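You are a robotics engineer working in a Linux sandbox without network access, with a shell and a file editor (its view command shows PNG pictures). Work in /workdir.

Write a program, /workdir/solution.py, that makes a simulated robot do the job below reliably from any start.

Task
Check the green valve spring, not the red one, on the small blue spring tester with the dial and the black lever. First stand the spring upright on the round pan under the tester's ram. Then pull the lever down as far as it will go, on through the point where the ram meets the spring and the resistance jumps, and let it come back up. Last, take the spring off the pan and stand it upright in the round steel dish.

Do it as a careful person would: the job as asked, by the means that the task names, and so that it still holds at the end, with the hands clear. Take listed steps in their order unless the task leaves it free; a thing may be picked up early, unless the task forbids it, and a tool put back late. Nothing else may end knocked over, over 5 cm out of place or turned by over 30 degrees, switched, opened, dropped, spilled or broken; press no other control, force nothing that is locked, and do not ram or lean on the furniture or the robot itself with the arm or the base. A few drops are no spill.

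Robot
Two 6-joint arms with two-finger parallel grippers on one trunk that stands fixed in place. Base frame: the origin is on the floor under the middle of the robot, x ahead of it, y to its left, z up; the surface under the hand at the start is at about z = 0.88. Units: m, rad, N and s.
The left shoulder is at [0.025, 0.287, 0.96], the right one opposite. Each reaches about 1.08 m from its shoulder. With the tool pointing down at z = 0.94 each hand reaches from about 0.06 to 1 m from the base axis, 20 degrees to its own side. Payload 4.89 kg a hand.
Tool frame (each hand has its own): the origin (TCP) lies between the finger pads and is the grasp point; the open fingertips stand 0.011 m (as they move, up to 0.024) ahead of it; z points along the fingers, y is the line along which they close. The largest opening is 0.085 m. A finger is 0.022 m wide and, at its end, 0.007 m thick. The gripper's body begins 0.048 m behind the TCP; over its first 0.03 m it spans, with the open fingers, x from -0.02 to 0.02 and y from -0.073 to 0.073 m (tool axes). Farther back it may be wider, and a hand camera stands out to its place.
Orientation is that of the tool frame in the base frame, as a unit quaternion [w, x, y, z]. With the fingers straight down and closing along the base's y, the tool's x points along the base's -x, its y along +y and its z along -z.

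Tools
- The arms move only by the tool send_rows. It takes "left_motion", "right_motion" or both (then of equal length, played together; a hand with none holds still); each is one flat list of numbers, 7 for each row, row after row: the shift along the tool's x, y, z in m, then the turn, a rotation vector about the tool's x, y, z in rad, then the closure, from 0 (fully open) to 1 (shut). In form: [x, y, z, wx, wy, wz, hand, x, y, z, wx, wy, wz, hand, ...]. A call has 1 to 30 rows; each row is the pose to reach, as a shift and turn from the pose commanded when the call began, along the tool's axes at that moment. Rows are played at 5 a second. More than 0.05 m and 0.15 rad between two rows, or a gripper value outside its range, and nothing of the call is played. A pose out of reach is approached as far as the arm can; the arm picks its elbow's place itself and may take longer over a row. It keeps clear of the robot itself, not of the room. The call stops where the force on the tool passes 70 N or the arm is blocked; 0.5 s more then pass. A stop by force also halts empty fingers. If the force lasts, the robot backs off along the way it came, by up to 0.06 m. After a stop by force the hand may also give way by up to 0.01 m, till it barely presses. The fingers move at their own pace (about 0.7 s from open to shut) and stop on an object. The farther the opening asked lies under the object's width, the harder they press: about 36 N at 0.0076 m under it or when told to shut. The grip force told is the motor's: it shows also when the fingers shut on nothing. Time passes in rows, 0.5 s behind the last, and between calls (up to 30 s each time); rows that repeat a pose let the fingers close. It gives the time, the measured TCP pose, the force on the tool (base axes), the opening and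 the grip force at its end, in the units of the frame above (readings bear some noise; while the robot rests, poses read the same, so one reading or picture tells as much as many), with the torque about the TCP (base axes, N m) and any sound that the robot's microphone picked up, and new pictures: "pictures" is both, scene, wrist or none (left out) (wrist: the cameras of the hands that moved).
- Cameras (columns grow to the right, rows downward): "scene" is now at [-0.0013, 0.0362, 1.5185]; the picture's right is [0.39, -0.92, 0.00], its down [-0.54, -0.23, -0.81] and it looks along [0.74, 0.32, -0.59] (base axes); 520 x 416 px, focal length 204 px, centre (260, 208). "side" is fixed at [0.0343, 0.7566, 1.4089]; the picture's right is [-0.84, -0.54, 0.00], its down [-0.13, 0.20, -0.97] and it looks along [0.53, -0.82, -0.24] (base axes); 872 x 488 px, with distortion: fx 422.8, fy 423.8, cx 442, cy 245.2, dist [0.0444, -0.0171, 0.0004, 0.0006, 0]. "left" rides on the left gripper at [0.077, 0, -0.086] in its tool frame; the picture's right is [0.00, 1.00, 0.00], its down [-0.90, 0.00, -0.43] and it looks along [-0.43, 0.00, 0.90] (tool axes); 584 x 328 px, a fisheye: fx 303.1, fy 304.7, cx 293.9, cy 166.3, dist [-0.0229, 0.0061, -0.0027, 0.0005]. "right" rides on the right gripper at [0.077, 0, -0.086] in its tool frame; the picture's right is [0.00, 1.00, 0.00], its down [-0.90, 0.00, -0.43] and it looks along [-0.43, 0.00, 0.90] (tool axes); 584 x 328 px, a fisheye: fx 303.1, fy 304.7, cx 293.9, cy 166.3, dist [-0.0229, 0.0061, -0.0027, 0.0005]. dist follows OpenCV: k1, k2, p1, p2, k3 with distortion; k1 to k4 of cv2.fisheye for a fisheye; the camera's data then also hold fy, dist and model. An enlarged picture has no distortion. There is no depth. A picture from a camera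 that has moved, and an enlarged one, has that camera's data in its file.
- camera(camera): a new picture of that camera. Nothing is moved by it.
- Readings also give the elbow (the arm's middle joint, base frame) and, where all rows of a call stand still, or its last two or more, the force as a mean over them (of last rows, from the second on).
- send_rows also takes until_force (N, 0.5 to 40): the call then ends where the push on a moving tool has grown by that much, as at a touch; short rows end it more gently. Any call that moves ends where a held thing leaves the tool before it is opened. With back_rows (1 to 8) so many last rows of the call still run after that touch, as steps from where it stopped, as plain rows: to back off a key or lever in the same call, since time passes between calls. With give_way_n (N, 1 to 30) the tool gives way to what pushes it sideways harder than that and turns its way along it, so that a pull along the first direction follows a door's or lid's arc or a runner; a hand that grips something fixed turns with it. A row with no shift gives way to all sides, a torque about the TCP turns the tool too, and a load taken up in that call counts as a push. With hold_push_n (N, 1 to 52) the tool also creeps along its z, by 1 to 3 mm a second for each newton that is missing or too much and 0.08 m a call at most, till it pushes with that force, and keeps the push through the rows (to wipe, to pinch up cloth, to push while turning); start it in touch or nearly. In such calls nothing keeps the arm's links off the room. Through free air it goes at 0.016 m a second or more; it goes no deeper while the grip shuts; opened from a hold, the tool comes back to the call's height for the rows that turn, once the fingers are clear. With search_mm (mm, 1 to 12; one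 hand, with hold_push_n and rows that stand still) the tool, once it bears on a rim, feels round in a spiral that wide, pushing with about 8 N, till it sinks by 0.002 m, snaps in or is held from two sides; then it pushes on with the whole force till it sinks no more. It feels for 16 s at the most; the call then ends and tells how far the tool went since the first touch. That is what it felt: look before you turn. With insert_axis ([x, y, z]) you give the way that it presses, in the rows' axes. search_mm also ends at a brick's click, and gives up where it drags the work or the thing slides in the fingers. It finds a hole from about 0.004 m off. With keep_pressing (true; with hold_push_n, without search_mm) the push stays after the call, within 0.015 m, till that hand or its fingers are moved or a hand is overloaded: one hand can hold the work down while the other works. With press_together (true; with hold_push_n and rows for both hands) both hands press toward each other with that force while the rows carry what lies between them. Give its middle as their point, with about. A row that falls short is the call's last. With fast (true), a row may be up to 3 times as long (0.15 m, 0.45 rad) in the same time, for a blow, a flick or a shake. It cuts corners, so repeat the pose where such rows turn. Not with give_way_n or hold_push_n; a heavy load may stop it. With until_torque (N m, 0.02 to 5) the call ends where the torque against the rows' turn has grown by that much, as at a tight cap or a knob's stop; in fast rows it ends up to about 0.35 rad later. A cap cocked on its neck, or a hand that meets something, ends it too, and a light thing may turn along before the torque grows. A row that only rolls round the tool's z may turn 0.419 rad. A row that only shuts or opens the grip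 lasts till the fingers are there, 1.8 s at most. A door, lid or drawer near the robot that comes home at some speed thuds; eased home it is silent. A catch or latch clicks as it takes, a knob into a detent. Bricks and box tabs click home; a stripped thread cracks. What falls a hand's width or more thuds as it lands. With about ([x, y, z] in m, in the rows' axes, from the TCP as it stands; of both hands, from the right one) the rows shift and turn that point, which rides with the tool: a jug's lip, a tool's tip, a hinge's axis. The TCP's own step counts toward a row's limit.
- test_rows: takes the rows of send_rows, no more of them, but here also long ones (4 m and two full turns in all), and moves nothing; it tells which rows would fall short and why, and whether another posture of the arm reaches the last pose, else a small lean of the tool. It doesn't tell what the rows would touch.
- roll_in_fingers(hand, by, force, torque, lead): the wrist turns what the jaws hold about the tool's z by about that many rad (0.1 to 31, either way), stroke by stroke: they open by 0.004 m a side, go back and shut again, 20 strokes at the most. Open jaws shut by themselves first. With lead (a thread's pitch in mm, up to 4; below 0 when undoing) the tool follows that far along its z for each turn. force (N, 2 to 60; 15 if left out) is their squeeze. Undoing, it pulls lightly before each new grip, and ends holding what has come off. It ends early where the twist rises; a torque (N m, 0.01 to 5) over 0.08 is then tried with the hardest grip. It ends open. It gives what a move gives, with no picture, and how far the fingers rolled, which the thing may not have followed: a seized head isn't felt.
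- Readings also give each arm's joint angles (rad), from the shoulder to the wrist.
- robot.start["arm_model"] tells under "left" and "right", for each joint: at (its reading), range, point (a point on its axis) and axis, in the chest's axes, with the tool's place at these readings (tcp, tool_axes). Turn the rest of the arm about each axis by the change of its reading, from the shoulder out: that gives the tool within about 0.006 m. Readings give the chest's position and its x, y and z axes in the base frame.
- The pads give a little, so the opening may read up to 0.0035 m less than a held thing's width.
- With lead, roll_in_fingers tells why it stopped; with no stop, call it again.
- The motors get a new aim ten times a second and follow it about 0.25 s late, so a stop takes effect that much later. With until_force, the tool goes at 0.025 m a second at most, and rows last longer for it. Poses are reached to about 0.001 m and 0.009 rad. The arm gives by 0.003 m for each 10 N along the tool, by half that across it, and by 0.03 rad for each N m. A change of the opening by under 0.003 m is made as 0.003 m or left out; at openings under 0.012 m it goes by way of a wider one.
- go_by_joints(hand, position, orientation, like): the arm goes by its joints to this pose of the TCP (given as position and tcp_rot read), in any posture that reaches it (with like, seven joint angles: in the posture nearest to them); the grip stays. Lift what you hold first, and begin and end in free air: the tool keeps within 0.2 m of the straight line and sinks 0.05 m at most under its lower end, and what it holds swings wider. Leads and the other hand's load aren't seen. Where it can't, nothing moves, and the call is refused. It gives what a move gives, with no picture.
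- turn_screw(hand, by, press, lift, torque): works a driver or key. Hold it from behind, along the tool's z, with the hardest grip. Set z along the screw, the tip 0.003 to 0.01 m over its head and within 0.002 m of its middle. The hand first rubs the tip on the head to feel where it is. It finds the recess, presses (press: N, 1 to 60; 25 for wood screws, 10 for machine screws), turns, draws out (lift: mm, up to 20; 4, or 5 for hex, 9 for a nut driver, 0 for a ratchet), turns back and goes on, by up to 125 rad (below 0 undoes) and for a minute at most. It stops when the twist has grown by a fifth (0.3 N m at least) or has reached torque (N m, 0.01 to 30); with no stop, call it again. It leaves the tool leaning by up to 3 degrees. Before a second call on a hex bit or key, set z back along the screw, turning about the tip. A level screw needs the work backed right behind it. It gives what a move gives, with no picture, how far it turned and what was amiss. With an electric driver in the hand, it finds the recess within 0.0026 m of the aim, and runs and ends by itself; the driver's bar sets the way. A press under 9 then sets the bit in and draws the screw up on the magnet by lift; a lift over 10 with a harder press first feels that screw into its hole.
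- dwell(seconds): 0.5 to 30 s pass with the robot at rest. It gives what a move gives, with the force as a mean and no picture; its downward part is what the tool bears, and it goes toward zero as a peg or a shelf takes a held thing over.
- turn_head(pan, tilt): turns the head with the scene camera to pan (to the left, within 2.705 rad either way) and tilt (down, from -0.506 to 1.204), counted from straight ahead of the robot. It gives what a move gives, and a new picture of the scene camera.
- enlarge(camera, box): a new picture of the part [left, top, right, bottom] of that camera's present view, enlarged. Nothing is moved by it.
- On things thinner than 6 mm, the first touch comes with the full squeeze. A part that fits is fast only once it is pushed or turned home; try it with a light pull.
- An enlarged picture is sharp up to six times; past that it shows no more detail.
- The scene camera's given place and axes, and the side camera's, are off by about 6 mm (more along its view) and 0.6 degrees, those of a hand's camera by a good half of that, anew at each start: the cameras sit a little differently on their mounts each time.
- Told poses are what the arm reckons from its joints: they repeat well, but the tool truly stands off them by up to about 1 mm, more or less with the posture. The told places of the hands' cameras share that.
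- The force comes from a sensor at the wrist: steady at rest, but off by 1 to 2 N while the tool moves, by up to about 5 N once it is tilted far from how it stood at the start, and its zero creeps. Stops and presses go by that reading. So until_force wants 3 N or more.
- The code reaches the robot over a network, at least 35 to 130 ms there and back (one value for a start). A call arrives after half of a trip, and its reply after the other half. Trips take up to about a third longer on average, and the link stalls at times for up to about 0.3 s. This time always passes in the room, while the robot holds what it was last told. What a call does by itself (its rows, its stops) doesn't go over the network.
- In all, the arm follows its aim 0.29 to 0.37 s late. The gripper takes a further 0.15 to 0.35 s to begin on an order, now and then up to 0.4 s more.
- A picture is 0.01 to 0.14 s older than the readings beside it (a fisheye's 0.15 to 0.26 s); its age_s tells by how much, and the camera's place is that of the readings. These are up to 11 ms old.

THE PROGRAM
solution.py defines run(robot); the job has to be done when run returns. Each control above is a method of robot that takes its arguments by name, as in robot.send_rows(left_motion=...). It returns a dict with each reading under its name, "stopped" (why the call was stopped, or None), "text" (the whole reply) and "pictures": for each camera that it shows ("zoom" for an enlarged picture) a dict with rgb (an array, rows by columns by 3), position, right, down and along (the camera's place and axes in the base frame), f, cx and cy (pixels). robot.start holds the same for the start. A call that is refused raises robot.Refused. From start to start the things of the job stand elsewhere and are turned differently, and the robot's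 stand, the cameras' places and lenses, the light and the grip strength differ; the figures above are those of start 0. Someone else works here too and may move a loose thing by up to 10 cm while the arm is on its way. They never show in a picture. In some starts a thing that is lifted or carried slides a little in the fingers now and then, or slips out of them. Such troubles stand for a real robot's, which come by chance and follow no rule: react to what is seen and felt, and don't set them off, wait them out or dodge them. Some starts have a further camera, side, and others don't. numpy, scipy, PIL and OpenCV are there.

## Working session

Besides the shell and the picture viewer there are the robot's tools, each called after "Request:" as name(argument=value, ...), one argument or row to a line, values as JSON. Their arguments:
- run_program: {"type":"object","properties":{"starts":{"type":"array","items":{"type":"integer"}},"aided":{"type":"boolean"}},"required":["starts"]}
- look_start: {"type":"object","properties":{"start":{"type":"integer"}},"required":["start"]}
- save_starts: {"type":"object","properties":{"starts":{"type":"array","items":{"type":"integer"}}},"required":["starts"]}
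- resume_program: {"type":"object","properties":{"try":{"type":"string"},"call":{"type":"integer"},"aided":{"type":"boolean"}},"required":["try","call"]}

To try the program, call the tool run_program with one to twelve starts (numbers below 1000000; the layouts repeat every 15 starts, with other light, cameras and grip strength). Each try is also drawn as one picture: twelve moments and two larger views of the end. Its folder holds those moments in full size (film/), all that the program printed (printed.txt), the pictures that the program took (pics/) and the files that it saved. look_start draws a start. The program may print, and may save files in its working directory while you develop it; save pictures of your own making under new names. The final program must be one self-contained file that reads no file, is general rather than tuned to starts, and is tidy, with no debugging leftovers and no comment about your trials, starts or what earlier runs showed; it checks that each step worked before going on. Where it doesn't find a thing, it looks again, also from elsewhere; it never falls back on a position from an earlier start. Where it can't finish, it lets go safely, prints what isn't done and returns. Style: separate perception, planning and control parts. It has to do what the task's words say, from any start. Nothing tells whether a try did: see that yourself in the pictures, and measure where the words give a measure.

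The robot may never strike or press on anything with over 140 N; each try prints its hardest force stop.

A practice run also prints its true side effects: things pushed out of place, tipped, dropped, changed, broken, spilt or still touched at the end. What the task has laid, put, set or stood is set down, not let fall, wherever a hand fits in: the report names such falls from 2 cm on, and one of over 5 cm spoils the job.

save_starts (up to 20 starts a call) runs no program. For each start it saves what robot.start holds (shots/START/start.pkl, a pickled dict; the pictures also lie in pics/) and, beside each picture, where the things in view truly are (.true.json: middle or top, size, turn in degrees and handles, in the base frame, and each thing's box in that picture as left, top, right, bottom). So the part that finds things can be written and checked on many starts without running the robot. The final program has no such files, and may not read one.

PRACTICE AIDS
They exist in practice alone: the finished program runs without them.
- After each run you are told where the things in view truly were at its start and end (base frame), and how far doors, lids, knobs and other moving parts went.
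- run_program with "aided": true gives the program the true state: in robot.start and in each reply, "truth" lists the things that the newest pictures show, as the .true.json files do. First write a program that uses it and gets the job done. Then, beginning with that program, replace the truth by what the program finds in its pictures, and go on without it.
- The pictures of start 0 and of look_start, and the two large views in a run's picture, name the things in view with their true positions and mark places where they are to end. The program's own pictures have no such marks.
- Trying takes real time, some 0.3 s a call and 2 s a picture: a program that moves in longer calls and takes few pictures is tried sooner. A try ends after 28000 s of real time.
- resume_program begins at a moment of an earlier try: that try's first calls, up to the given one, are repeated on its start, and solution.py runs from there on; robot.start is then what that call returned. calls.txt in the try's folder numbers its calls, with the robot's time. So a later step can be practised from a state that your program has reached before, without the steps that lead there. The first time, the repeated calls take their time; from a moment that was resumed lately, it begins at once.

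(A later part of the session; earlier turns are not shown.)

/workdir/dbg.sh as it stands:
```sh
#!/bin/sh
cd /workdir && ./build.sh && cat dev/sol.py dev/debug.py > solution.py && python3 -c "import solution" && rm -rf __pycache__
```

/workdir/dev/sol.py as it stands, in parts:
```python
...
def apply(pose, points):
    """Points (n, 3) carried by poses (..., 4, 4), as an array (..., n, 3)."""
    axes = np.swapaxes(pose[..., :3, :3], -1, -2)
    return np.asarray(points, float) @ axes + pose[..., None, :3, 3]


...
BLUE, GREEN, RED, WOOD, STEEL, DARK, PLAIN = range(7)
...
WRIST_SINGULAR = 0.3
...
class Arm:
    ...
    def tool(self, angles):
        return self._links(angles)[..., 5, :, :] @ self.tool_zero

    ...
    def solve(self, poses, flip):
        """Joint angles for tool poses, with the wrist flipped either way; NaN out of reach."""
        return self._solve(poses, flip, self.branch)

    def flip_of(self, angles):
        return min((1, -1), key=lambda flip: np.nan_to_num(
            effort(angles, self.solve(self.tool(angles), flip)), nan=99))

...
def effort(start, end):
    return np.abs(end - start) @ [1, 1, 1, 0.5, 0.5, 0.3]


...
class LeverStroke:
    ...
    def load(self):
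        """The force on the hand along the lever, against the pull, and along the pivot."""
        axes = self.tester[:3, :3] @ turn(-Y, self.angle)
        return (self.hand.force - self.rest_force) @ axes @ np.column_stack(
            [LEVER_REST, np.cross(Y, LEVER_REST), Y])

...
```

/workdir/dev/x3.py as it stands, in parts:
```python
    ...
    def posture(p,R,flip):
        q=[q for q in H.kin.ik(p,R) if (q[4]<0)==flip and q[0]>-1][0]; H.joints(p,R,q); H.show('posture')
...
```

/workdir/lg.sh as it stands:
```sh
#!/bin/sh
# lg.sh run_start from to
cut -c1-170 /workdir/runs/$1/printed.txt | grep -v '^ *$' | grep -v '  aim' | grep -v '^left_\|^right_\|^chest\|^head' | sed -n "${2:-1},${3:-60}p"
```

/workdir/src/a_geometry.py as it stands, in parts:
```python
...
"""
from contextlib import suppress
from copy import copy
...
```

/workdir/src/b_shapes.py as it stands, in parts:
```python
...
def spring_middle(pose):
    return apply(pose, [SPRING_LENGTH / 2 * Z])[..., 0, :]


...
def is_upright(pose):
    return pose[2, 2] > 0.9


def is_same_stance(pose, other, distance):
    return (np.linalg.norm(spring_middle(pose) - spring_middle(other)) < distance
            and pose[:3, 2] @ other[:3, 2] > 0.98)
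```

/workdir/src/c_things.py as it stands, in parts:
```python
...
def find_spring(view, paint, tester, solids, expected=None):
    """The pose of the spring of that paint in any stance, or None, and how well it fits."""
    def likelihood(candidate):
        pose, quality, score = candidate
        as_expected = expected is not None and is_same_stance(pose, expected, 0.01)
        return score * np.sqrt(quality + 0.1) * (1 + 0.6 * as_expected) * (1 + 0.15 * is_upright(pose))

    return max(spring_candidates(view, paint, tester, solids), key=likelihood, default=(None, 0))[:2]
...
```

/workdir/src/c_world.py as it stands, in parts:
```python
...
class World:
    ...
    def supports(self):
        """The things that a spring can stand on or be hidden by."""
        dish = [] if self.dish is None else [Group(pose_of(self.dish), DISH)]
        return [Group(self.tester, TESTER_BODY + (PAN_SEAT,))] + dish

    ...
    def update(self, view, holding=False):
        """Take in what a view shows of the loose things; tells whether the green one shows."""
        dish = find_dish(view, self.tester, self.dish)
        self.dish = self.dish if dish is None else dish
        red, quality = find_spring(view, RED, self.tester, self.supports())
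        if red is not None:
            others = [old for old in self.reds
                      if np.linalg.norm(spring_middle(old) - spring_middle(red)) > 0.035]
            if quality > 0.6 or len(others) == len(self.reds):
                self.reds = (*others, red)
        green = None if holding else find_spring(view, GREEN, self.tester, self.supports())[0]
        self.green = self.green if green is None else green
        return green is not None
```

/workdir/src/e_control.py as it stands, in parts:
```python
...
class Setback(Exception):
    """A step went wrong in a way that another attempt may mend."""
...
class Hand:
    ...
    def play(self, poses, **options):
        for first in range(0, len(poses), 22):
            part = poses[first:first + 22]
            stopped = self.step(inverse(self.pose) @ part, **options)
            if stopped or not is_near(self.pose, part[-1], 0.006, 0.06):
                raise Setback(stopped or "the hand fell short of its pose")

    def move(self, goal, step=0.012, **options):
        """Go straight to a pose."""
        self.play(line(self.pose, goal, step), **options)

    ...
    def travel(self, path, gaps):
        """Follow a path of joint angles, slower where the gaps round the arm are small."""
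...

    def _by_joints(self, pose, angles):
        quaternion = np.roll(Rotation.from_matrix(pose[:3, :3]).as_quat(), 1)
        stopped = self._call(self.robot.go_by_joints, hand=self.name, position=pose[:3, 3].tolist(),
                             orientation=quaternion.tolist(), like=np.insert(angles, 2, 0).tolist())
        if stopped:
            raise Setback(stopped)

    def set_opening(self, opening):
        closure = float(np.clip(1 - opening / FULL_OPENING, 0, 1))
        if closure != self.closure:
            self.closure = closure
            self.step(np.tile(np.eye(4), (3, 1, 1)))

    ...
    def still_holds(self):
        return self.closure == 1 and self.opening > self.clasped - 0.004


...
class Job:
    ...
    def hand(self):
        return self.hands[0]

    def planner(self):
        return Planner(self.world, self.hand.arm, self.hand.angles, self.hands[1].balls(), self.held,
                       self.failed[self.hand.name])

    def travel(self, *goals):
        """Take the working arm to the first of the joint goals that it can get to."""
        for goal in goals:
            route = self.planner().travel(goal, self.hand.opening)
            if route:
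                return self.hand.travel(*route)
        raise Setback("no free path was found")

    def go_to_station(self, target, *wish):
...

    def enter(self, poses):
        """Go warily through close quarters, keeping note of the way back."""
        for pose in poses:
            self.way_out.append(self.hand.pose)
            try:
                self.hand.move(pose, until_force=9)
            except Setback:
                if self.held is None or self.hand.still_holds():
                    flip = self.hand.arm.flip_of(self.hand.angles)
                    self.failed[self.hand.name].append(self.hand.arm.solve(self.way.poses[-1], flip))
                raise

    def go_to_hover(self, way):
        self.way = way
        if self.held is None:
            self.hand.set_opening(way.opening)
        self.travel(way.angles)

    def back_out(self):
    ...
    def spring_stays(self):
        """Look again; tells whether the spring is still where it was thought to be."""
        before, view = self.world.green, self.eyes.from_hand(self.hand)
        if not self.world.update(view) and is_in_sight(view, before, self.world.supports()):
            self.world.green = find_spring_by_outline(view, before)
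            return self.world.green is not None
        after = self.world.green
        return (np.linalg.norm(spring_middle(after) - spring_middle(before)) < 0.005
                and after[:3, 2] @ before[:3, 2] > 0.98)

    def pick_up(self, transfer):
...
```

View /workdir/v/a.png

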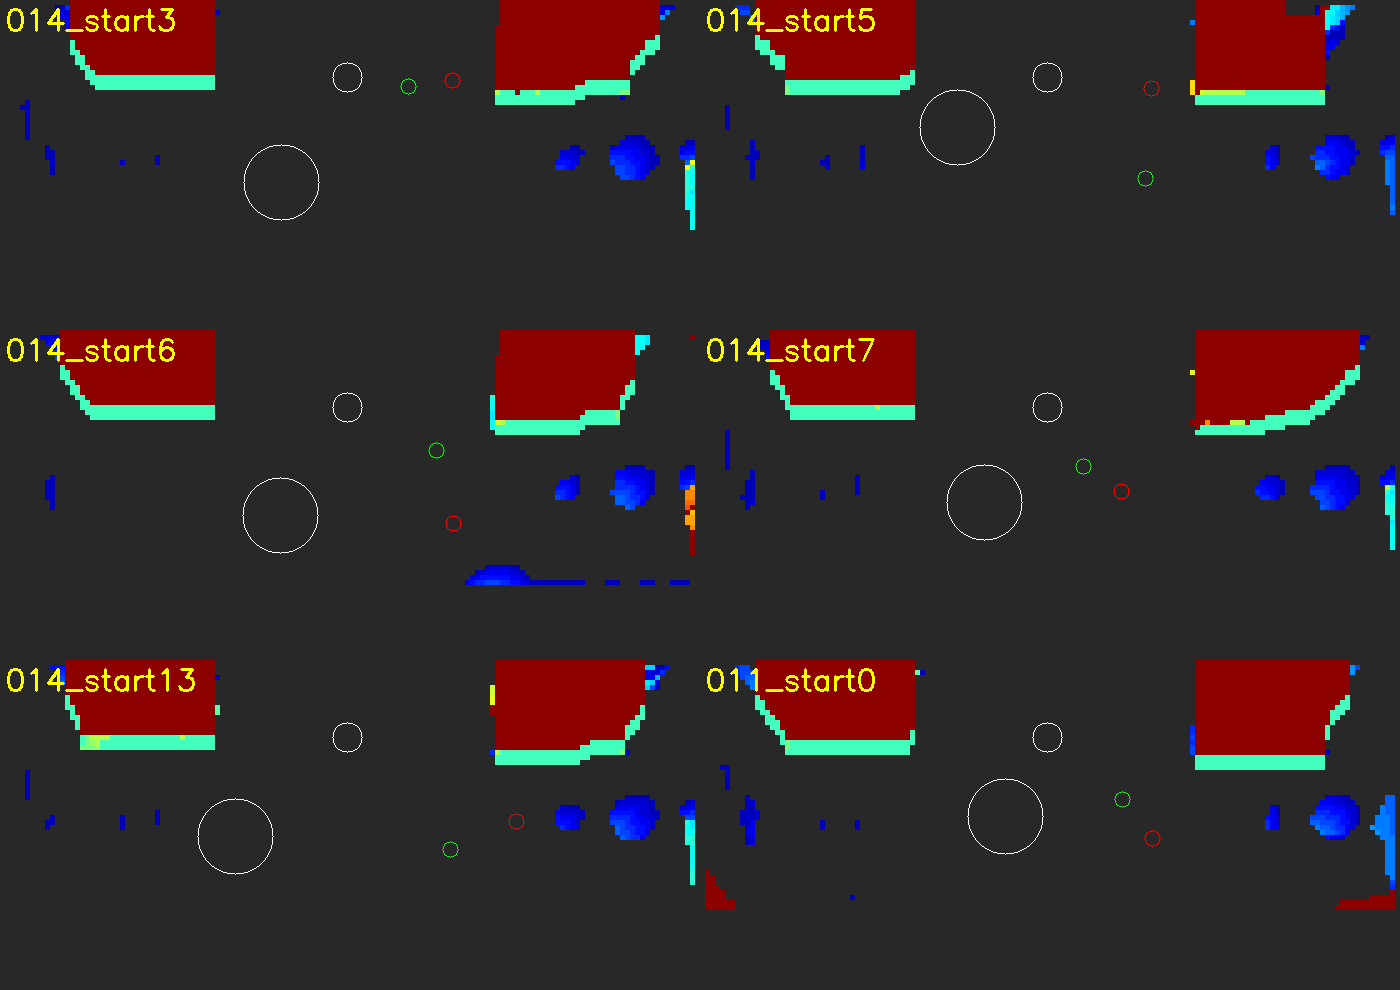

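```bash
cd /workdir/dev; cat > s7.py <<'E'
from util import *
D=pickle.load(open('cands.pkl','rb'))
def right(o,c):
    p=c[0]; 
    if o['lying']!=(abs(p[2,2])<.5) or p[2,2]<-.5: return False
    return True
for p,e,up in product((0,.5,1),(0.1,),(0,.15,.3)):
    bad=[o for o in D if o['c'] and not right(o,max(o['c'],key=lambda c:c[2]*(c[1]+e)**p*(1+up*is_upright(c[0]))))]
    print(p,e,up,'wrong upright',sum(not o['lying'] for o in bad),'wrong lying',sum(o['lying'] for o in bad))
L=lambda c:c[2]*(c[1]+.1)**.5*(1+.15*is_upright(c[0]))
for o in D:
    if not o['c']: continue
    good=[L(c) for c in o['c'] if right(o,c)]; bad=[L(c) for c in o['c'] if not right(o,c)]
    r=max(good,default=0)/max(bad,default=.01)
    b=max([c for c in o['c'] if right(o,c)] or o['c'],key=L); err=min([(apply(b[0],[.017*Z])[0]-t)*1e3 for t in o['truth']],key=np.linalg.norm,default=np.zeros(3))
    if r<1.15 or o['lying'] or np.linalg.norm(err[:2])>4: print(o['run'],o['n'],o['cam'],'W'*o['wide'],'L'*o['lying'],'%.2f'%r,err.round(1),[(round(c[0][2,2]),round(c[1],2),round(float(c[2]),2)) for c in o['c']])
E
python3 s7.py
```

```text
0 0.1 0 wrong upright 43 wrong lying 1
0 0.1 0.15 wrong upright 11 wrong lying 1
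0 0.1 0.3 wrong upright 4 wrong lying 1
0.5 0.1 0 wrong upright 26 wrong lying 0
0.5 0.1 0.15 wrong upright 4 wrong lying 0
0.5 0.1 0.3 wrong upright 2 wrong lying 0
1 0.1 0 wrong upright 35 wrong lying 0
1 0.1 0.15 wrong upright 15 wrong lying 0
1 0.1 0.3 wrong upright 6 wrong lying 0
011_start0 85 left   1.65 [0.8 4.2 1.8] [(1, 0.77, 1.0), (-1, 0.82, 0.68), (0, 0.51, 0.82)]
011_start3 34 right  L 1.63 [  7.1 -13.4   3.2] [(1, 0.4, 0.62), (-1, 0.66, 0.62), (0, 0.67, 1.0)]
011_start3 39 right  L 83.96 [-2.   2.   3.2] [(0, 0.6, 1.0)]
011_start5 114 scene   0.00 [-3.5 -0.5  3.2] [(0, 0.84, 1.0)]
014_start13 135 right   1.12 [0.1 1.  1.1] [(1, 0.38, 0.54), (-1, 0.76, 0.54), (1, 0.81, 0.91), (-1, 0.99, 0.86), (0, 0.21, 1.0)]
014_start3 94 right   1.09 [-24.7  -9.5   1.5] [(1, 0.66, 0.68), (-1, 1.0, 0.73), (0, 0.32, 0.92), (1, 0.7, 0.82), (-1, 1.0, 0.73), (0, 0.28, 1.0)]
014_start3 101 right   1.14 [ 0.6 -0.1  1.5] [(1, 0.39, 0.55), (-1, 0.99, 0.55), (1, 0.76, 0.9), (-1, 0.86, 0.86), (0, 0.51, 1.0)]
014_start3 109 right   1.13 [0.5 0.3 1.5] [(1, 0.3, 0.52), (-1, 0.93, 0.53), (1, 0.76, 0.9), (-1, 0.88, 0.86), (0, 0.48, 1.0)]
014_start3 113 right   1.14 [ 0.4 -0.2  1.5] [(1, 0.56, 0.61), (-1, 0.97, 0.61), (0, 0.29, 0.53), (1, 0.83, 0.95), (-1, 0.96, 0.9), (0, 0.37, 1.0)]
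014_start3 117 right   1.08 [0.5 0.2 1.5] [(1, 0.38, 0.56), (-1, 1.0, 0.56), (1, 0.79, 0.89), (-1, 0.97, 0.86), (0, 0.48, 1.0)]
014_start3 126 right   0.82 [-0.2 -0.1  1.5] [(1, 0.58, 0.64), (-1, 1.0, 0.71), (0, 0.26, 0.82), (1, 0.47, 0.66), (-1, 1.0, 0.69), (0, 0.36, 1.0)]
014_start5 104 left   1.11 [-1.6 -0.7  2.4] [(1, 0.8, 0.98), (-1, 0.95, 0.96), (0, 0.33, 0.98), (1, 0.84, 0.98), (-1, 0.95, 0.96), (0, 0.2, 1.0)]
014_start5 111 scene   1.26 [-4.8 -0.5  2.4] [(1, 0.7, 1.0), (-1, 0.91, 0.81), (0, 0.43, 0.96)]
014_start5 120 left   0.99 [-1.2 -0.3  2.4] [(1, 0.72, 0.96), (-1, 0.95, 0.98), (0, 0.37, 1.0), (1, 0.72, 0.96), (-1, 0.95, 0.98), (0, 0.32, 1.0)]
014_start5 128 left   1.06 [-0.3 -0.2  2.4] [(1, 0.87, 0.9), (-1, 1.0, 0.92), (0, 0.3, 1.0), (1, 0.87, 0.9), (-1, 1.0, 0.92), (0, 0.32, 0.98)]
014_start5 130 left   1.09 [-0.7  0.7  2.4] [(1, 0.88, 0.88), (-1, 1.0, 0.88), (0, 0.26, 0.8), (1, 0.88, 0.88), (-1, 1.0, 0.88), (0, 0.33, 1.0)]
014_start5 132 left   1.08 [-1.2  0.3  2.4] [(1, 0.82, 0.8), (-1, 0.96, 0.79), (0, 0.18, 0.65), (1, 0.79, 0.92), (-1, 1.0, 0.88), (0, 0.36, 1.0)]
014_start5 137 left   0.96 [-0.8  0.8  2.4] [(1, 0.7, 0.76), (-1, 0.98, 0.78), (0, 0.28, 0.96), (1, 0.7, 0.76), (-1, 0.98, 0.78), (0, 0.17, 1.0)]
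014_start5 145 scene  L 1.65 [  1.6 -19.1   3.4] [(1, 0.59, 0.6), (0, 0.8, 1.0)]
014_start5 150 left  L 70.38 [-3.7 -4.7  3.4] [(0, 0.4, 1.0), (0, 0.42, 0.95)]
014_start5 155 left  L 90.17 [ 2.3 -1.5  3.4] [(0, 0.7, 1.0), (0, 0.71, 1.0)]
014_start5 159 left  L 2.30 [0.3 1.8 3.4] [(1, 0.29, 0.53), (0, 0.65, 1.0)]
014_start5 161 left  L 1.22 [ 0.1 -0.   3.4] [(1, 0.31, 0.51), (-1, 0.26, 1.0), (0, 0.45, 0.98)]
014_start6 96 right   1.08 [ 0.1 -1.6  3. ] [(1, 0.69, 0.85), (-1, 0.91, 0.83), (0, 0.32, 0.78), (1, 0.74, 0.87), (-1, 0.91, 0.85), (0, 0.26, 1.0)]
014_start6 100 right   1.03 [ 1.4 -2.9  3. ] [(1, 0.68, 0.84), (-1, 0.97, 0.83), (0, 0.21, 0.75), (1, 0.69, 0.87), (-1, 0.91, 0.85), (0, 0.3, 1.0)]
014_start6 104 right   1.11 [ 0.8 -2.6  3. ] [(1, 0.79, 0.83), (-1, 0.91, 0.83), (0, 0.27, 0.76), (1, 0.77, 0.87), (-1, 0.88, 0.85), (0, 0.27, 1.0)]
014_start6 112 right   1.03 [ 0.  -1.7  3. ] [(1, 0.71, 0.87), (-1, 0.88, 0.86), (0, 0.22, 0.78), (1, 0.71, 0.86), (-1, 0.91, 0.86), (0, 0.29, 1.0)]
014_start6 116 right   1.12 [ 0.3 -1.9  3. ] [(1, 0.73, 0.86), (-1, 0.84, 0.84), (0, 0.25, 0.8), (1, 0.81, 0.88), (-1, 0.92, 0.85), (0, 0.29, 1.0)]
014_start6 120 right   1.09 [ 0.4 -1.9  3. ] [(1, 0.76, 0.86), (-1, 0.85, 0.86), (0, 0.3, 0.78), (1, 0.68, 0.87), (-1, 0.86, 0.86), (0, 0.27, 1.0)]
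014_start7 97 right   1.14 [-0.5  0.3  1.6] [(1, 0.88, 0.88), (-1, 0.94, 0.86), (0, 0.41, 1.0)]
014_start7 114 right   1.07 [-0.5 -0.   1.6] [(1, 0.75, 0.83), (-1, 0.87, 0.84), (0, 0.36, 0.79), (1, 0.74, 0.85), (-1, 0.89, 0.84), (0, 0.23, 1.0)]
014_start7 118 right   1.12 [-1.2  0.3  1.6] [(1, 0.84, 0.84), (-1, 0.91, 0.83), (0, 0.32, 0.8), (1, 0.84, 0.83), (-1, 0.91, 0.82), (0, 0.38, 1.0)]
014_start7 121 right   1.04 [-0.9  0.3  1.6] [(1, 0.85, 0.75), (-1, 1.0, 0.78), (0, 0.38, 0.98), (1, 0.89, 0.75), (-1, 1.0, 0.78), (0, 0.34, 1.0)]
014_start7 133 right   1.03 [-0.1 -0.3  1.6] [(1, 0.59, 0.59), (-1, 0.91, 0.58), (1, 0.67, 0.93), (-1, 0.97, 0.88), (0, 0.3, 1.0)]
014_start7 137 right   1.00 [-0.3 -0.2  1.6] [(1, 0.59, 0.59), (-1, 0.92, 0.58), (1, 0.65, 0.9), (-1, 0.99, 0.86), (0, 0.41, 1.0)]
014_start7 145 scene   1.26 [-6.2  1.2  1.6] [(1, 0.8, 1.0), (-1, 0.96, 0.84), (0, 0.44, 0.96)]
```

```bash
cd /workdir; cat dev/sub.py; python3 - <<'E'
import sys; sys.path.insert(0,'dev')
def sub(p,a,b):
    s=open('src/'+p).read(); assert s.count(a)==1,(p,a,s.count(a)); open('src/'+p,'w').write(s.replace(a,b))
sub('c_things.py','''        as_expected = expected is not None and is_same_stance(pose, expected, 0.01)
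        return score * np.sqrt(quality + 0.1) * (1 + 0.6 * as_expected) * (1 + 0.15 * is_upright(pose))
''','''        as_expected = expected is not None and is_same_stance(pose, expected, 0.008)
        usual = np.interp(pose[2, 2], [-1, 0, 1], [0.85, 1, 1.3])
        return score * np.sqrt(quality + 0.1) * usual * (1 + 0.5 * as_expected)
''')
sub('c_world.py','''        green = None if holding else find_spring(view, GREEN, self.tester, self.supports())[0]
''','''        if holding:
            return False
        green, _ = find_spring(view, GREEN, self.tester, self.supports(), self.green)
''')
sub('e_control.py','''        after = self.world.green
        return (np.linalg.norm(spring_middle(after) - spring_middle(before)) < 0.005
                and after[:3, 2] @ before[:3, 2] > 0.98)
''','''        return is_same_stance(self.world.green, before, 0.005)
''')
sub('e_control.py','''    def _by_joints(self, pose, angles):''','''    def retrace(self, path):
        """Go a short way back along a path on which the arm was stopped."""
        misses = effort(self.angles, path)
        behind = path[:misses.argmin()][::-1][:10]
        if misses.min() < 0.3 and np.all(np.abs(behind[:, 4]) > WRIST_SINGULAR):
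            self.play(self.arm.tool(behind))

    def _by_joints(self, pose, angles):''')
sub('e_control.py','''        for goal in goals:
            route = self.planner().travel(goal, self.hand.opening)
            if route:
                return self.hand.travel(*route)
        raise Setback("no free path was found")
''','''        routes = (self.planner().travel(goal, self.hand.opening) for goal in goals)
        path, gaps = next(filter(None, routes), (None, None))
        if path is None:
            raise Setback("no free path was found")
        try:
            self.hand.travel(path, gaps)
        except Setback:
            self.hand.retrace(path)
            raise
''')
sub('e_control.py','''    def enter(self, poses):
        """Go warily through close quarters, keeping note of the way back."""
        for pose in poses:
            self.way_out.append(self.hand.pose)
            try:
                self.hand.move(pose, until_force=9)
            except Setback:
                if self.held is None or self.hand.still_holds():
                    flip = self.hand.arm.flip_of(self.hand.angles)
                    self.failed[self.hand.name].append(self.hand.arm.solve(self.way.poses[-1], flip))
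                raise

    def go_to_hover(self, way):
        self.way = way
        if self.held is None:
            self.hand.set_opening(way.opening)
        self.travel(way.angles)
''','''    @contextmanager
    def noting_failure(self):
        """If the present way goes wrong, later plans keep away from its posture."""
        try:
            yield
        except Setback:
            if self.held is None or self.hand.still_holds():
                flip = self.hand.arm.flip_of(self.way.angles)
                self.failed[self.hand.name].append(self.hand.arm.solve(self.way.poses[-1], flip))
            raise

    def go_to_hover(self, way):
        self.way = way
        if self.held is None:
            self.hand.set_opening(way.opening)
        with self.noting_failure():
            self.travel(way.angles)

    def enter(self, poses):
        """Go warily through close quarters, keeping note of the way back."""
        with self.noting_failure():
            for pose in poses:
                self.way_out.append(self.hand.pose)
                self.hand.move(pose, until_force=9)
''')
sub('a_geometry.py','from contextlib import suppress','from contextlib import contextmanager, suppress')
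E
./dbg.sh; echo built
```

```text
def sub(p,*pairs):
    p='/workdir/'+p; s=open(p).read()
    for a,b in pairs:
        assert a in s,(p,a); s=s.replace(a,b)
    open(p,'w').write(s)
def between(p,a,b):
    s=open('/workdir/'+p).read(); i=s.index(a); return s[i:s.index(b,i)]
built
```

Request:
run_program(
  starts=[3,5,6,7,13,8],
  aided=true,
)

```text
start 3: the program ran to its end; ended at 208 s after 114 calls; force stops 0; side effects: none; picture: runs/015_start3/film.png
truly, at the start (base frame, m): valve spring middle [0.739, -0.222, 0.897], turned -130.0 degrees; spring tester pan top [0.755, -0.1, 0.965], turned -90.0 degrees; spring tester lever middle [0.696, -0.146, 1.235], turned to -0.0 degrees (shut 0.0, open 75.0); parts dish top [0.545, 0.029, 0.894], turned 18.0 degrees
truly, at the end (base frame, m): valve spring middle [0.551, 0.042, 0.911], turned -100.0 degrees; spring tester pan top [0.755, -0.1, 0.965], turned -90.0 degrees; spring tester lever middle [0.696, -0.146, 1.235], turned to -0.0 degrees (shut 0.0, open 75.0); parts dish top [0.545, 0.029, 0.894], turned 18.0 degrees
truly, parts that move: spring tester lever turns from 0 (shut) to 75 (open) degrees: -0 at the start, -0 to 75 on the way, -0 at the end; spring tester ram slides from 0 (shut) to 40 (open) mm: 0 at the start, 0 to 40 on the way, 0 at the end; first spring retainer slides from 0 (shut) to 16 (open) mm: -0 at the start, -0 to 16 on the way, -0 at the end; second spring retainer slides from 0 (shut) to 16 (open) mm: -0 at the start, -0 to -0 on the way, -0 at the end; spark test button slides from 0 (shut) to 4 (open) mm: -0 at the start, -0 to -0 on the way, -0 at the end; bearing heater lid turns from 0 (shut) to 100 (open) degrees: -0 at the start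, -0 to -0 on the way, -0 at the end; bearing heater switch turns from 0 (shut) to 90 (open) degrees: 0 at the start, 0 to 0 on the way, 0 at the end; spark plug tester switch turns from 0 (shut) to 90 (open) degrees: 0 at the start, 0 to 0 on the way, 0 at the end
-
[ 99 176.2] grip True c [-10.9   0.   11.8] pitch 20.3 true [array([-12.4,   0.5,  12.2])] w 0.0356
[ 99 176.2] unload 0.4s at [0.545 0.039 0.926] z [ 0.81  0.47 -0.35] y [ 0.5  -0.87  0.  ] open 56 worth 9.3 q5 -1.6
[ 99 176.2] travel 0.1s [ 0.58  0.17  1.94  0.18 -1.62  0.02] (22, 0.048)
[101 179.4]  see#101 right G - R - D [0.5 1.5 1.1]
[101 179.4] grip True c [-10.7   0.   10.6] pitch 19.3 true [array([-11.9,  -0.6,  11.6])] w 0.0356
[103 182.6]  see#103 right G - R - D [2.1 1.6 1.1]
[103 182.6] grip True c [-10.6   0.   10.7] pitch 19.3 true [array([-11.7,   0.4,  11.6])] w 0.0356
[106 188.6] STOP stopped in row 8 (right hand): the force on the tool changed by as much as was asked; the 
[106 190.7] feel True left 12.4 F [-0.4  0.3  0.9] T [ 0.01 -0.07 -0.05]
[111 197.7]  see#111 right G (array([-1.4, -0.1,  1.1]), 1) R - D [0.3 0.3 1.1]
[111 197.7] travel 0.1s [-0.15 -0.15  0.85  0.7   1.57 -0.15] (162, 0.058)
Done: the spring was tested and stands in the dish.
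[114 208.2] END

start 5: the program ran to its end; ended at 223 s after 117 calls; force stops 0; side effects: none; picture: runs/015_start5/film.png
truly, at the start (base frame, m): valve spring middle [0.502, -0.095, 0.897], turned -30.0 degrees; spring tester pan top [0.705, 0.1, 0.965], turned -90.0 degrees; spring tester lever middle [0.646, 0.054, 1.235], turned to -0.0 degrees (shut 0.0, open 75.0); parts dish top [0.606, 0.281, 0.894], turned -89.0 degrees
truly, at the end (base frame, m): valve spring middle [0.617, 0.283, 0.911], turned 24.0 degrees; spring tester pan top [0.705, 0.1, 0.965], turned -90.0 degrees; spring tester lever middle [0.646, 0.054, 1.235], turned to -0.0 degrees (shut 0.0, open 75.0); parts dish top [0.606, 0.281, 0.894], turned -89.0 degrees
truly, parts that move: spring tester lever turns from 0 (shut) to 75 (open) degrees: -0 at the start, -0 to 74.9 on the way, -0 at the end; spring tester ram slides from 0 (shut) to 40 (open) mm: 0 at the start, 0 to 40 on the way, 0 at the end; first spring retainer slides from 0 (shut) to 16 (open) mm: -0 at the start, -0 to 16 on the way, -0 at the end; spark test button slides from 0 (shut) to 4 (open) mm: -0 at the start, -0 to -0 on the way, -0 at the end; spark plug tester switch turns from 0 (shut) to 90 (open) degrees: 0 at the start, 0 to 0 on the way, 0 at the end; spark plug tester hood turns from 0 (shut) to 100 (open) degrees: -0 at the start, -0 to -0 on the way, -0 at the end; plug cleaning button slides from 0 (shut) to 4 (open) mm: -0 at the start, -0 to -0 on the way, -0 at the end; second spring retainer slides from 0 (shut) to 16 (open) mm: -0 at the start, -0 to -0 on the way, -0 at the end
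- R - D -
[100 179.4] grip False c [-14.    0.   14.3] pitch 19.1 true [array([-13.8,  -0.2,  12.3])] w 0.0348
[100 179.4] unload 0.5s at [0.609 0.281 0.931] z [ 0.89  0.32 -0.33] y [ 0.34 -0.94  0.  ] open 56 worth 12.1 q5 -2.2
[100 179.4] travel 0.1s [ 0.33  0.12  2.01  0.13 -2.2   0.26] (18, 0.017)
[102 183.3]  see#102 left G - R - D [0.2 0.3 2.4]
[102 183.3] grip True c [-14.    0.   13.2] pitch 17.8 true [array([-14. ,   0. ,  11.9])] w 0.0348
[104 186.7]  see#104 left G - R [134.7 339.1 -78.6] D -
[104 186.7] grip True c [-13.2   0.   12.5] pitch 17.7 true [array([-13.6,   0.7,  12.2])] w 0.0348
[107 192.9] STOP stopped in row 10 (left hand): the force on the tool changed by as much as was asked; the 
[107 195.6] feel True left 8.9 F [ 0.8 -0.4  4. ] T [-0.15  0.39 -0.02]
[112 202.8]  see#112 left G (array([-2.5,  0.2,  2.4]), 1) R - D -
[112 202.8] travel 0.7s [-0.15 -0.15  0.85  0.7   1.57 -0.15] (207, 0.016)
Done: the spring was tested and stands in the dish.
[117 222.9] END

start 6: the program ran to its end; ended at 209 s after 114 calls; force stops 0; side effects: none; picture: runs/015_start6/film.png
truly, at the start (base frame, m): valve spring middle [0.383, -0.634, 0.897], turned 133.0 degrees; spring tester pan top [0.569, -0.569, 0.965], turned -135.0 degrees; spring tester lever middle [0.495, -0.56, 1.235], turned to -0.0 degrees (shut 0.0, open 75.0); parts dish top [0.511, -0.322, 0.894], turned 3.0 degrees
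truly, at the end (base frame, m): valve spring middle [0.525, -0.323, 0.911], turned -161.0 degrees; spring tester pan top [0.569, -0.569, 0.965], turned -135.0 degrees; spring tester lever middle [0.495, -0.56, 1.235], turned to -0.0 degrees (shut 0.0, open 75.0); parts dish top [0.511, -0.322, 0.894], turned 3.0 degrees
truly, parts that move: spring tester lever turns from 0 (shut) to 75 (open) degrees: -0 at the start, -0 to 74.8 on the way, -0 at the end; spring tester ram slides from 0 (shut) to 40 (open) mm: 0 at the start, 0 to 39.9 on the way, 0 at the end; second spring retainer slides from 0 (shut) to 16 (open) mm: -0 at the start, -0 to -0 on the way, -0 at the end; first spring retainer slides from 0 (shut) to 16 (open) mm: -0 at the start, -0 to 16 on the way, -0 at the end; spark test button slides from 0 (shut) to 4 (open) mm: -0 at the start, -0 to -0 on the way, -0 at the end; bearing heater lid turns from 0 (shut) to 100 (open) degrees: -0 at the start, -0 to -0 on the way, -0 at the end; bearing heater switch turns from 0 (shut) to 90 (open) degrees: 0 at the start, 0 to 0 on the way, 0 at the end; spark plug tester switch turns from 0 (shut) to 90 (open) degrees: 0 at the start, 0 to 0 on the way, 0 at the end
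#99 right G - R - D -
[ 99 175.1] grip True c [-11.6   0.   13.8] pitch 20.6 true [array([-13.3,   0.1,  13.7])] w 0.0353
[ 99 175.1] unload 0.4s at [ 0.517 -0.322  0.93 ] z [ 0.92 -0.16 -0.35] y [-0.17 -0.98  0.  ] open 56 worth 11.0 q5 -1.8
[ 99 175.1] travel 0.1s [ 0.07 -0.29  2.35  0.12 -1.8   0.09] (24, 0.047)
[101 178.5]  see#101 right G - R - D [0.9 0.7 2.8]
[101 178.5] grip True c [-10.9   0.   13.3] pitch 20.1 true [array([-12.8,  -0. ,  13.8])] w 0.0353
[103 181.8]  see#103 right G - R - D -
[103 181.8] grip True c [-11.5   0.   13.4] pitch 20.0 true [array([-12.9,   0.1,  13. ])] w 0.0353
[106 187.8] STOP stopped in row 9 (right hand): the force on the tool changed by as much as was asked; the 
[106 190.1] feel True left 10.4 F [ 1.1 -1.  -1.1] T [-0.04 -0.22  0.21]
[111 197.5]  see#111 right G (array([-0.7, -1. ,  2.8]), 1) R - D -
[111 197.5] travel 0.1s [-0.15 -0.15  0.85  0.7   1.57 -0.15] (157, 0.057)
Done: the spring was tested and stands in the dish.
[114 208.8] END

start 7: the program ran to its end; ended at 209 s after 115 calls; force stops 0; side effects: none; picture: runs/015_start7/film.png
truly, at the start (base frame, m): valve spring middle [0.637, -0.174, 0.897], turned 166.0 degrees; spring tester pan top [0.755, -0.1, 0.965], turned -90.0 degrees; spring tester lever middle [0.696, -0.146, 1.235], turned to -0.0 degrees (shut 0.0, open 75.0); parts dish top [0.564, 0.023, 0.894], turned 31.0 degrees
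truly, at the end (base frame, m): valve spring middle [0.572, 0.037, 0.911], turned -138.0 degrees; spring tester pan top [0.755, -0.1, 0.965], turned -90.0 degrees; spring tester lever middle [0.696, -0.146, 1.235], turned to -0.0 degrees (shut 0.0, open 75.0); parts dish top [0.564, 0.023, 0.894], turned 31.0 degrees
truly, parts that move: spring tester lever turns from 0 (shut) to 75 (open) degrees: -0 at the start, -0 to 75 on the way, -0 at the end; spring tester ram slides from 0 (shut) to 40 (open) mm: 0 at the start, 0 to 40 on the way, 0 at the end; second spring retainer slides from 0 (shut) to 16 (open) mm: -0 at the start, -0 to -0 on the way, -0 at the end; first spring retainer slides from 0 (shut) to 16 (open) mm: -0 at the start, -0 to 16 on the way, -0 at the end; spark test button slides from 0 (shut) to 4 (open) mm: -0 at the start, -0 to -0 on the way, -0 at the end; bearing heater lid turns from 0 (shut) to 100 (open) degrees: -0 at the start, -0 to -0 on the way, -0 at the end; bearing heater switch turns from 0 (shut) to 90 (open) degrees: 0 at the start, 0 to 0 on the way, 0 at the end; spark plug tester switch turns from 0 (shut) to 90 (open) degrees: 0 at the start, 0 to 0 on the way, 0 at the end
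ee#100 right G - R - D -
[100 177.3] grip False c [-13.4   0.   19.2] pitch 19.8 true [array([-14.3,  -0. ,  19.8])] w 0.0351
[100 177.3] unload 0.4s at [0.563 0.026 0.932] z [ 0.6   0.72 -0.34] y [ 0.77 -0.64  0.  ] open 56 worth 13.9 q5 -1.0
[100 177.3] travel 0.1s [ 0.27  0.17  1.93  0.12 -1.01 -0.23] (29, 0.04)
[102 180.8]  see#102 right G - R - D [0.9 2.8 1.7]
[102 180.8] grip True c [-13.6   0.   19.6] pitch 19.9 true [array([-14.4,   0.3,  19.8])] w 0.0351
[104 183.9]  see#104 right G - R - D -
[104 183.9] grip True c [-14.9   0.   21. ] pitch 17.9 true [array([-15.2,   0.3,  19.5])] w 0.0351
[107 190.1] STOP stopped in row 8 (right hand): the force on the tool changed by as much as was asked; the 
[107 192.2] feel True left 12.0 F [ 1.7 -0.7 -2.5] T [ 0.37 -0.2   0.23]
[112 199.1]  see#112 right G (array([-0.5, -0. ,  1.7]), 1) R - D -
[112 199.1] travel 0.1s [-0.15 -0.15  0.85  0.7   1.57 -0.15] (137, 0.067)
Done: the spring was tested and stands in the dish.
[115 208.6] END

start 13: the program ran to its end; ended at 383 s after 208 calls; force stops 0; side effects: none; picture: runs/015_start13/film.png
truly, at the start (base frame, m): valve spring middle [0.535, -0.256, 0.897], turned -72.0 degrees; spring tester pan top [0.755, -0.05, 0.965], turned -90.0 degrees; spring tester lever middle [0.696, -0.096, 1.235], turned to -0.0 degrees (shut 0.0, open 75.0); parts dish top [0.557, 0.171, 0.894], turned 66.0 degrees
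truly, at the end (base frame, m): valve spring middle [0.558, 0.172, 0.911], turned 7.0 degrees; spring tester pan top [0.755, -0.05, 0.965], turned -90.0 degrees; spring tester lever middle [0.696, -0.096, 1.235], turned to -0.0 degrees (shut 0.0, open 75.0); parts dish top [0.557, 0.171, 0.894], turned 66.0 degrees
truly, parts that move: spring tester lever turns from 0 (shut) to 75 (open) degrees: -0 at the start, -0 to 75 on the way, -0 at the end; spring tester ram slides from 0 (shut) to 40 (open) mm: 0 at the start, 0 to 40 on the way, 0 at the end; first spring retainer slides from 0 (shut) to 16 (open) mm: -0 at the start, -0 to 16 on the way, -0 at the end; second spring retainer slides from 0 (shut) to 16 (open) mm: -0 at the start, -0 to -0 on the way, -0 at the end; bearing heater lid turns from 0 (shut) to 100 (open) degrees: -0 at the start, -0 to -0 on the way, -0 at the end; bearing heater switch turns from 0 (shut) to 90 (open) degrees: 0 at the start, 0 to 0 on the way, 0 at the end; spark test button slides from 0 (shut) to 4 (open) mm: -0 at the start, -0 to -0 on the way, -0 at the end; spark plug tester switch turns from 0 (shut) to 90 (open) degrees: 0 at the start, 0 to 0 on the way, 0 at the end
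 2.3 1.3]
[193 347.8] grip True c [-9.9  0.  13.6] pitch 34.0 true [array([-9.9,  0.4, 12.6])] w 0.0348
[193 347.8] unload 0.5s at [0.554 0.17  0.928] z [ 0.64  0.53 -0.56] y [ 0.64 -0.77  0.  ] open 56 worth 14.4 q5 -1.6
[193 347.8] travel 0.1s [ 0.7   0.45  1.4  -0.32 -1.57  0.  ] (48, 0.043)
[195 351.7]  see#195 right G - R - D [-0.1  0.8  1.3]
[195 351.7] grip True c [-10.1   0.   13.7] pitch 33.8 true [array([-9.9,  0.6, 12.6])] w 0.0348
[197 355.4]  see#197 right G - R - D [0.5 0.3 1.3]
[197 355.4] grip True c [-10.4   0.   13.8] pitch 33.5 true [array([-9.9,  0.6, 12.6])] w 0.0348
[200 361.7] STOP stopped in row 9 (right hand): the force on the tool changed by as much as was asked; the 
[200 364.2] feel True left 10.4 F [-1.4  2.4  4.2] T [-0.38  0.18 -0.27]
[205 371.6]  see#205 right G (array([-0.5,  0.1,  1.3]), 1) R - D [1.4 1.4 1.3]
[205 371.6] travel 0.2s [-0.15 -0.15  0.85  0.7   1.57 -0.15] (165, 0.044)
Done: the spring was tested and stands in the dish.
[208 382.5] END

start 8: the program ran to its end; ended at 203 s after 112 calls; force stops 0; side effects: none; picture: runs/015_start8/film.png
truly, at the start (base frame, m): valve spring middle [0.469, 0.064, 0.897], turned -166.0 degrees; spring tester pan top [0.755, -0.05, 0.965], turned -90.0 degrees; spring tester lever middle [0.696, -0.096, 1.235], turned to -0.0 degrees (shut 0.0, open 75.0); parts dish top [0.645, 0.156, 0.894], turned 174.0 degrees
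truly, at the end (base frame, m): valve spring middle [0.658, 0.158, 0.911], turned -177.0 degrees; spring tester pan top [0.755, -0.05, 0.965], turned -90.0 degrees; spring tester lever middle [0.696, -0.096, 1.235], turned to -0.0 degrees (shut 0.0, open 75.0); parts dish top [0.645, 0.156, 0.894], turned 174.0 degrees
truly, parts that move: spring tester lever turns from 0 (shut) to 75 (open) degrees: -0 at the start, -0 to 75 on the way, -0 at the end; spring tester ram slides from 0 (shut) to 40 (open) mm: 0 at the start, 0 to 40 on the way, 0 at the end; second spring retainer slides from 0 (shut) to 16 (open) mm: -0 at the start, -0 to -0 on the way, -0 at the end; first spring retainer slides from 0 (shut) to 16 (open) mm: -0 at the start, -0 to 16 on the way, -0 at the end; bearing heater lid turns from 0 (shut) to 100 (open) degrees: -0 at the start, -0 to -0 on the way, -0 at the end; spark test button slides from 0 (shut) to 4 (open) mm: -0 at the start, -0 to -0 on the way, -0 at the end; spark plug tester switch turns from 0 (shut) to 90 (open) degrees: 0 at the start, 0 to 0 on the way, 0 at the end; bearing heater switch turns from 0 (shut) to 90 (open) degrees: 0 at the start, 0 to 0 on the way, 0 at the end
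-
[ 99 172.9] grip True c [-11.6   0.   15.2] pitch 18.8 true [array([-13.4,  -0.4,  14.3])] w 0.0351
[ 99 172.9] unload 0.4s at [0.651 0.152 0.931] z [ 0.82  0.47 -0.32] y [ 0.5  -0.87  0.  ] open 56 worth 9.5 q5 -1.7
[ 99 172.9] travel 0.1s [ 0.65  0.48  1.55  0.13 -1.69  0.04] (26, 0.043)
[101 176.4]  see#101 right G - R - D [1.9 0.4 3.7]
[101 176.4] grip True c [-11.2   0.   14.4] pitch 20.3 true [array([-13.2,  -1.5,  14.3])] w 0.0351
[103 180.4]  see#103 right G - R - D [2.  0.6 3.7]
[103 180.4] grip True c [-11.3   0.   14.1] pitch 20.6 true [array([-13.4,  -1.1,  14.1])] w 0.0351
[105 184.4] STOP stopped in row 9 (right hand): the force on the tool changed by as much as was asked; the 
[105 186.8] feel True left 10.5 F [-0.5  2.6  2.6] T [-0.27  0.25 -0.38]
[109 192.6]  see#109 right G (array([ 0.7, -0.7,  3.7]), 1) R - D [3.5 1.8 3.7]
[109 192.6] travel 0.1s [-0.15 -0.15  0.85  0.7   1.57 -0.15] (165, 0.051)
Done: the spring was tested and stands in the dish.
[112 203.1] END
```

```bash
cd /workdir; ./lg.sh 015_start13 1 300 | grep -v 'travel' | sed -n 10,110p | cut -c1-150
```

```text
[ 22  21.4]  see#21 right G - R - D [-0.4  3.9  1.3]
[ 22  21.4] survey True right tester [0.4 1.2 1.3] yaw 0.26 mount [ 0.001   0.0011 -0.0008  0.0033 -0.0018 -0.0041]
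[ 22  21.4] transfer 0.8s ('at [ 0.524 -0.258  0.907] z [ 0.91  0.16 -0.39] y [ 0.17 -0.98  0.  ] open 56 worth 9.9 q5 -1.3', True)
[ 25  30.9]  see#25 right G (array([-1. ,  0.2,  1.3]), 1) R [-0.8  0.7  1.3] D -
[ 27  33.9]  see#27 right G (array([-0.7,  0.4,  1.3]), 1) R [-0.7  0.5  1.3] D -
[ 30  39.8]  see#30 right G (array([-0.1, -0. ,  1.3]), 1) R - D -
[ 31  42.2] clasp True 0.0352 36.4 F [-1.5  3.6  4. ]
[ 34  45.8] STOP stopped in row 5 (right hand): the held thing left the tool; the commanded pose is now the
[ 34  47.2] move miss (array([ 0.0002,  0.0004, -0.0063]), array([0.0004, 0.0047, 0.0024])) [-1.   3.6  3.8] [-0.099 -0.269  2.375  0.115 -1.316 -0.11
Setback: stopped in row 5 (right hand): the held thing left the tool; the commanded pose is now the measured one
[ 36  49.4]  see#36 right G (array([-0.4,  0.8,  1.3]), 1) R [-0.1  0.8  1.3] D -
[ 36  49.4] transfer 0.8s ('at [ 0.486 -0.259  0.907] z [ 0.92  0.   -0.39] y [ 0. -1.  0.] open 56 worth 10.6 q5 -1.7', True)
[ 38  52.7]  see#38 right G (array([-0.8,  1.1,  1.3]), 1) R [-0.5  1.2  1.3] D -
[ 40  55.7]  see#40 right G (array([-0.2,  1.1,  1.3]), 1) R [-0.   1.2  1.3] D -
[ 43  61.7]  see#43 right G (array([0.2, 0.9, 1.3]), 1) R [ 1.2 -1.2  1.3] D -
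[ 44  64.8] clasp True 0.0352 36.5 F [-0.9  3.4  4. ]
[ 45  64.8] STOP stopped in row 7 (right hand): the held thing left the tool; the commanded pose is now the
[ 45  66.9] move miss (array([ 0.0001,  0.0002, -0.0003]), array([-0., -0., -0.])) [-1.   3.   2.9] [ 0.126 -0.126  2.33   0.222 -1.686  0.052] 
Setback: stopped in row 7 (right hand): the held thing left the tool; the commanded pose is now the measured one
[ 49  71.9]  see#49 right G (array([-0.4, -0. ,  1.3]), 1) R [-0.1  1.1  1.3] D -
[ 49  71.9] transfer 0.8s ('at [ 0.471 -0.248  0.907] z [ 0.92 -0.   -0.39] y [-0. -1.  0.] open 56 worth 11.0 q5 -1.8', True)
[ 51  74.6]  see#51 right G (array([-0.2,  0.4,  1.3]), 1) R [0.3 1.6 1.3] D -
[ 53  77.6]  see#53 right G (array([-0.5,  0.1,  1.3]), 1) R [-0.3  1.5  1.3] D -
[ 56  83.6]  see#56 right G (array([-0.1, -0.1,  1.3]), 1) R [ 0.8 -1.7  1.3] D -
[ 57  86.8] clasp True 0.0355 36.6 F [-1.4  3.5  3.3]
[ 61  92.0]  see#61 right G - R [0.2 1.2 1.3] D -
[ 61  92.0] grip True c [-5.2  0.   9.9] pitch 21.8 true [array([-6.5, -0.5, 11.3])] w 0.0355
[ 61  92.0] unload 0.2s at [ 0.749 -0.051  0.992] z [ 0.87  0.32 -0.37] y [ 0.35 -0.94  0.  ] open 56 worth 9.4 q5 -1.5
[ 63  96.3]  see#63 right G - R - D -
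[ 63  96.3] grip True c [-4.8  0.  10.1] pitch 22.3 true [array([-6.2,  0.2, 11.1])] w 0.0355
[ 65 100.1]  see#65 right G - R - D -
[ 65 100.1] grip True c [-5.1  0.  10.2] pitch 22.3 true [array([-6.3,  0.1, 10.9])] w 0.0355
[ 67 103.9] STOP stopped in row 8 (right hand): the force on the tool changed by as much as was asked; the 
[ 67 106.2] feel True left 12.6 F [-1.2  3.6  4.4] T [-0.24  0.3  -0.46]
[ 71 112.4]  see#71 right G (array([0.6, 1. , 1.3]), 1) R - D -
[ 71 112.4] lever 0.7s at [ 0.67  -0.097  1.277] z [-0.13  0.78 -0.61] y [0.71 0.5  0.5 ] open 56 worth 35.7 q5 0.7
[ 77 131.3] clasp True 0.0252 36.7 F [-9.9 -3.4  2.5]
[111 195.2] lever at 5.8
[112 195.2]  see#112 right G (array([-1.2,  1. ,  1.3]), 1) R - D -
[112 195.2] lever 0.8s at [ 0.656 -0.097  1.266] z [-0.07  0.78 -0.62] y [0.65 0.5  0.57] open 56 worth 34.9 q5 0.7
[117 211.2] clasp True 0.0252 36.7 F [-2.1  6.   3.6]
[151 274.0] lever at None
[152 274.0]  see#152 right G (array([-0.6,  1.2,  1.3]), 1) R - D -
[152 274.0] transfer 1.4s ('at [ 0.748 -0.049  0.997] z [ 0.93  0.16 -0.34] y [ 0.17 -0.98  0.  ] open 56 worth 7.5 q5 -1.8', True)
[155 280.8]  see#155 right G (array([0.5, 1.1, 1.3]), 1) R - D -
[157 285.5]  see#157 right G (array([-0.2,  0.7,  1.3]), 1) R - D -
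[160 291.4]  see#160 right G (array([-1.1,  0.2,  1.3]), 1) R - D -
[161 295.1] clasp True 0.0352 37.1 F [-2.   3.3  4.7]
[163 296.0] STOP stopped in row 8 (right hand): the held thing left the tool; the commanded pose is now the
[163 298.4] move miss (array([ 0.0001, -0.0009,  0.0002]), array([-0.0039, -0.0027,  0.0024])) [-1.   3.4  4.3] [ 0.403  0.442  1.562  0.072 -1.785  0
Setback: stopped in row 8 (right hand): the held thing left the tool; the commanded pose is now the measured one
[166 302.9]  see#166 right G - R - D -
[167 302.9]  see#167 right G - R [228.4 542.9   1.3] D -
[168 302.9]  see#168 scene G (array([-3. ,  0.9,  1.3]), 1) R [-3.3 -0.5  1.3] D [-0.5  2.8  1.3]
[168 302.9] transfer 2.0s ('at [ 0.547 -0.027  0.913] z [ 0.77  0.28 -0.57] y [ 0.34 -0.94  0.  ] open 56 worth 13.3 q5 -1.7', True)
[170 309.0]  see#170 right G (array([-1.2,  0.4,  1.3]), 1) R - D [-0.2  1.8  1.3]
[172 311.7]  see#172 right G (array([-0.5,  0.3,  1.3]), 1) R - D -
[175 317.5]  see#175 right G (array([-0.4, -0.1,  1.3]), 1) R - D -
[176 320.6] clasp True 0.0355 36.3 F [-0.9  2.6  3.6]
[179 324.2] STOP stopped in row 5 (right hand): the held thing left the tool; the commanded pose is now the
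[179 325.7] move miss (array([-0.0005, -0.0003, -0.0017]), array([0.0017, 0.0003, 0.0009])) [-0.9  2.6  3.6] [ 0.534  0.176  1.808 -0.199 -1.719  0.10
Setback: stopped in row 5 (right hand): the held thing left the tool; the commanded pose is now the measured one
[181 327.6]  see#181 right G (array([-0.3,  0.6,  1.3]), 1) R - D [0.6 1.8 1.3]
[181 327.6] transfer 1.7s ('at [ 0.513 -0.041  0.913] z [ 0.77  0.28 -0.57] y [ 0.34 -0.94  0.  ] open 56 worth 13.6 q5 -1.7', True)
[183 331.3]  see#183 right G (array([-0.1,  0.7,  1.3]), 1) R - D [0.7 2.3 1.3]
[185 334.1]  see#185 right G (array([0.3, 0.8, 1.3]), 1) R - D [1.  2.1 1.3]
[188 339.8]  see#188 right G (array([0.3, 0.4, 1.3]), 1) R - D -
[189 342.6] clasp True 0.0348 36.6 F [-0.4  2.6  3.6]
[193 347.8]  see#193 right G - R - D [1.  2.3 1.3]
[193 347.8] grip True c [-9.9  0.  13.6] pitch 34.0 true [array([-9.9,  0.4, 12.6])] w 0.0348
[193 347.8] unload 0.5s at [0.554 0.17  0.928] z [ 0.64  0.53 -0.56] y [ 0.64 -0.77  0.  ] open 56 worth 14.4 q5 -1.6
[195 351.7]  see#195 right G - R - D [-0.1  0.8  1.3]
[195 351.7] grip True c [-10.1   0.   13.7] pitch 33.8 true [array([-9.9,  0.6, 12.6])] w 0.0348
[197 355.4]  see#197 right G - R - D [0.5 0.3 1.3]
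[197 355.4] grip True c [-10.4   0.   13.8] pitch 33.5 true [array([-9.9,  0.6, 12.6])] w 0.0348
[200 361.7] STOP stopped in row 9 (right hand): the force on the tool changed by as much as was asked; the 
[200 364.2] feel True left 10.4 F [-1.4  2.4  4.2] T [-0.38  0.18 -0.27]
[205 371.6]  see#205 right G (array([-0.5,  0.1,  1.3]), 1) R - D [1.4 1.4 1.3]
Done: the spring was tested and stands in the dish.
[208 382.5] END
```

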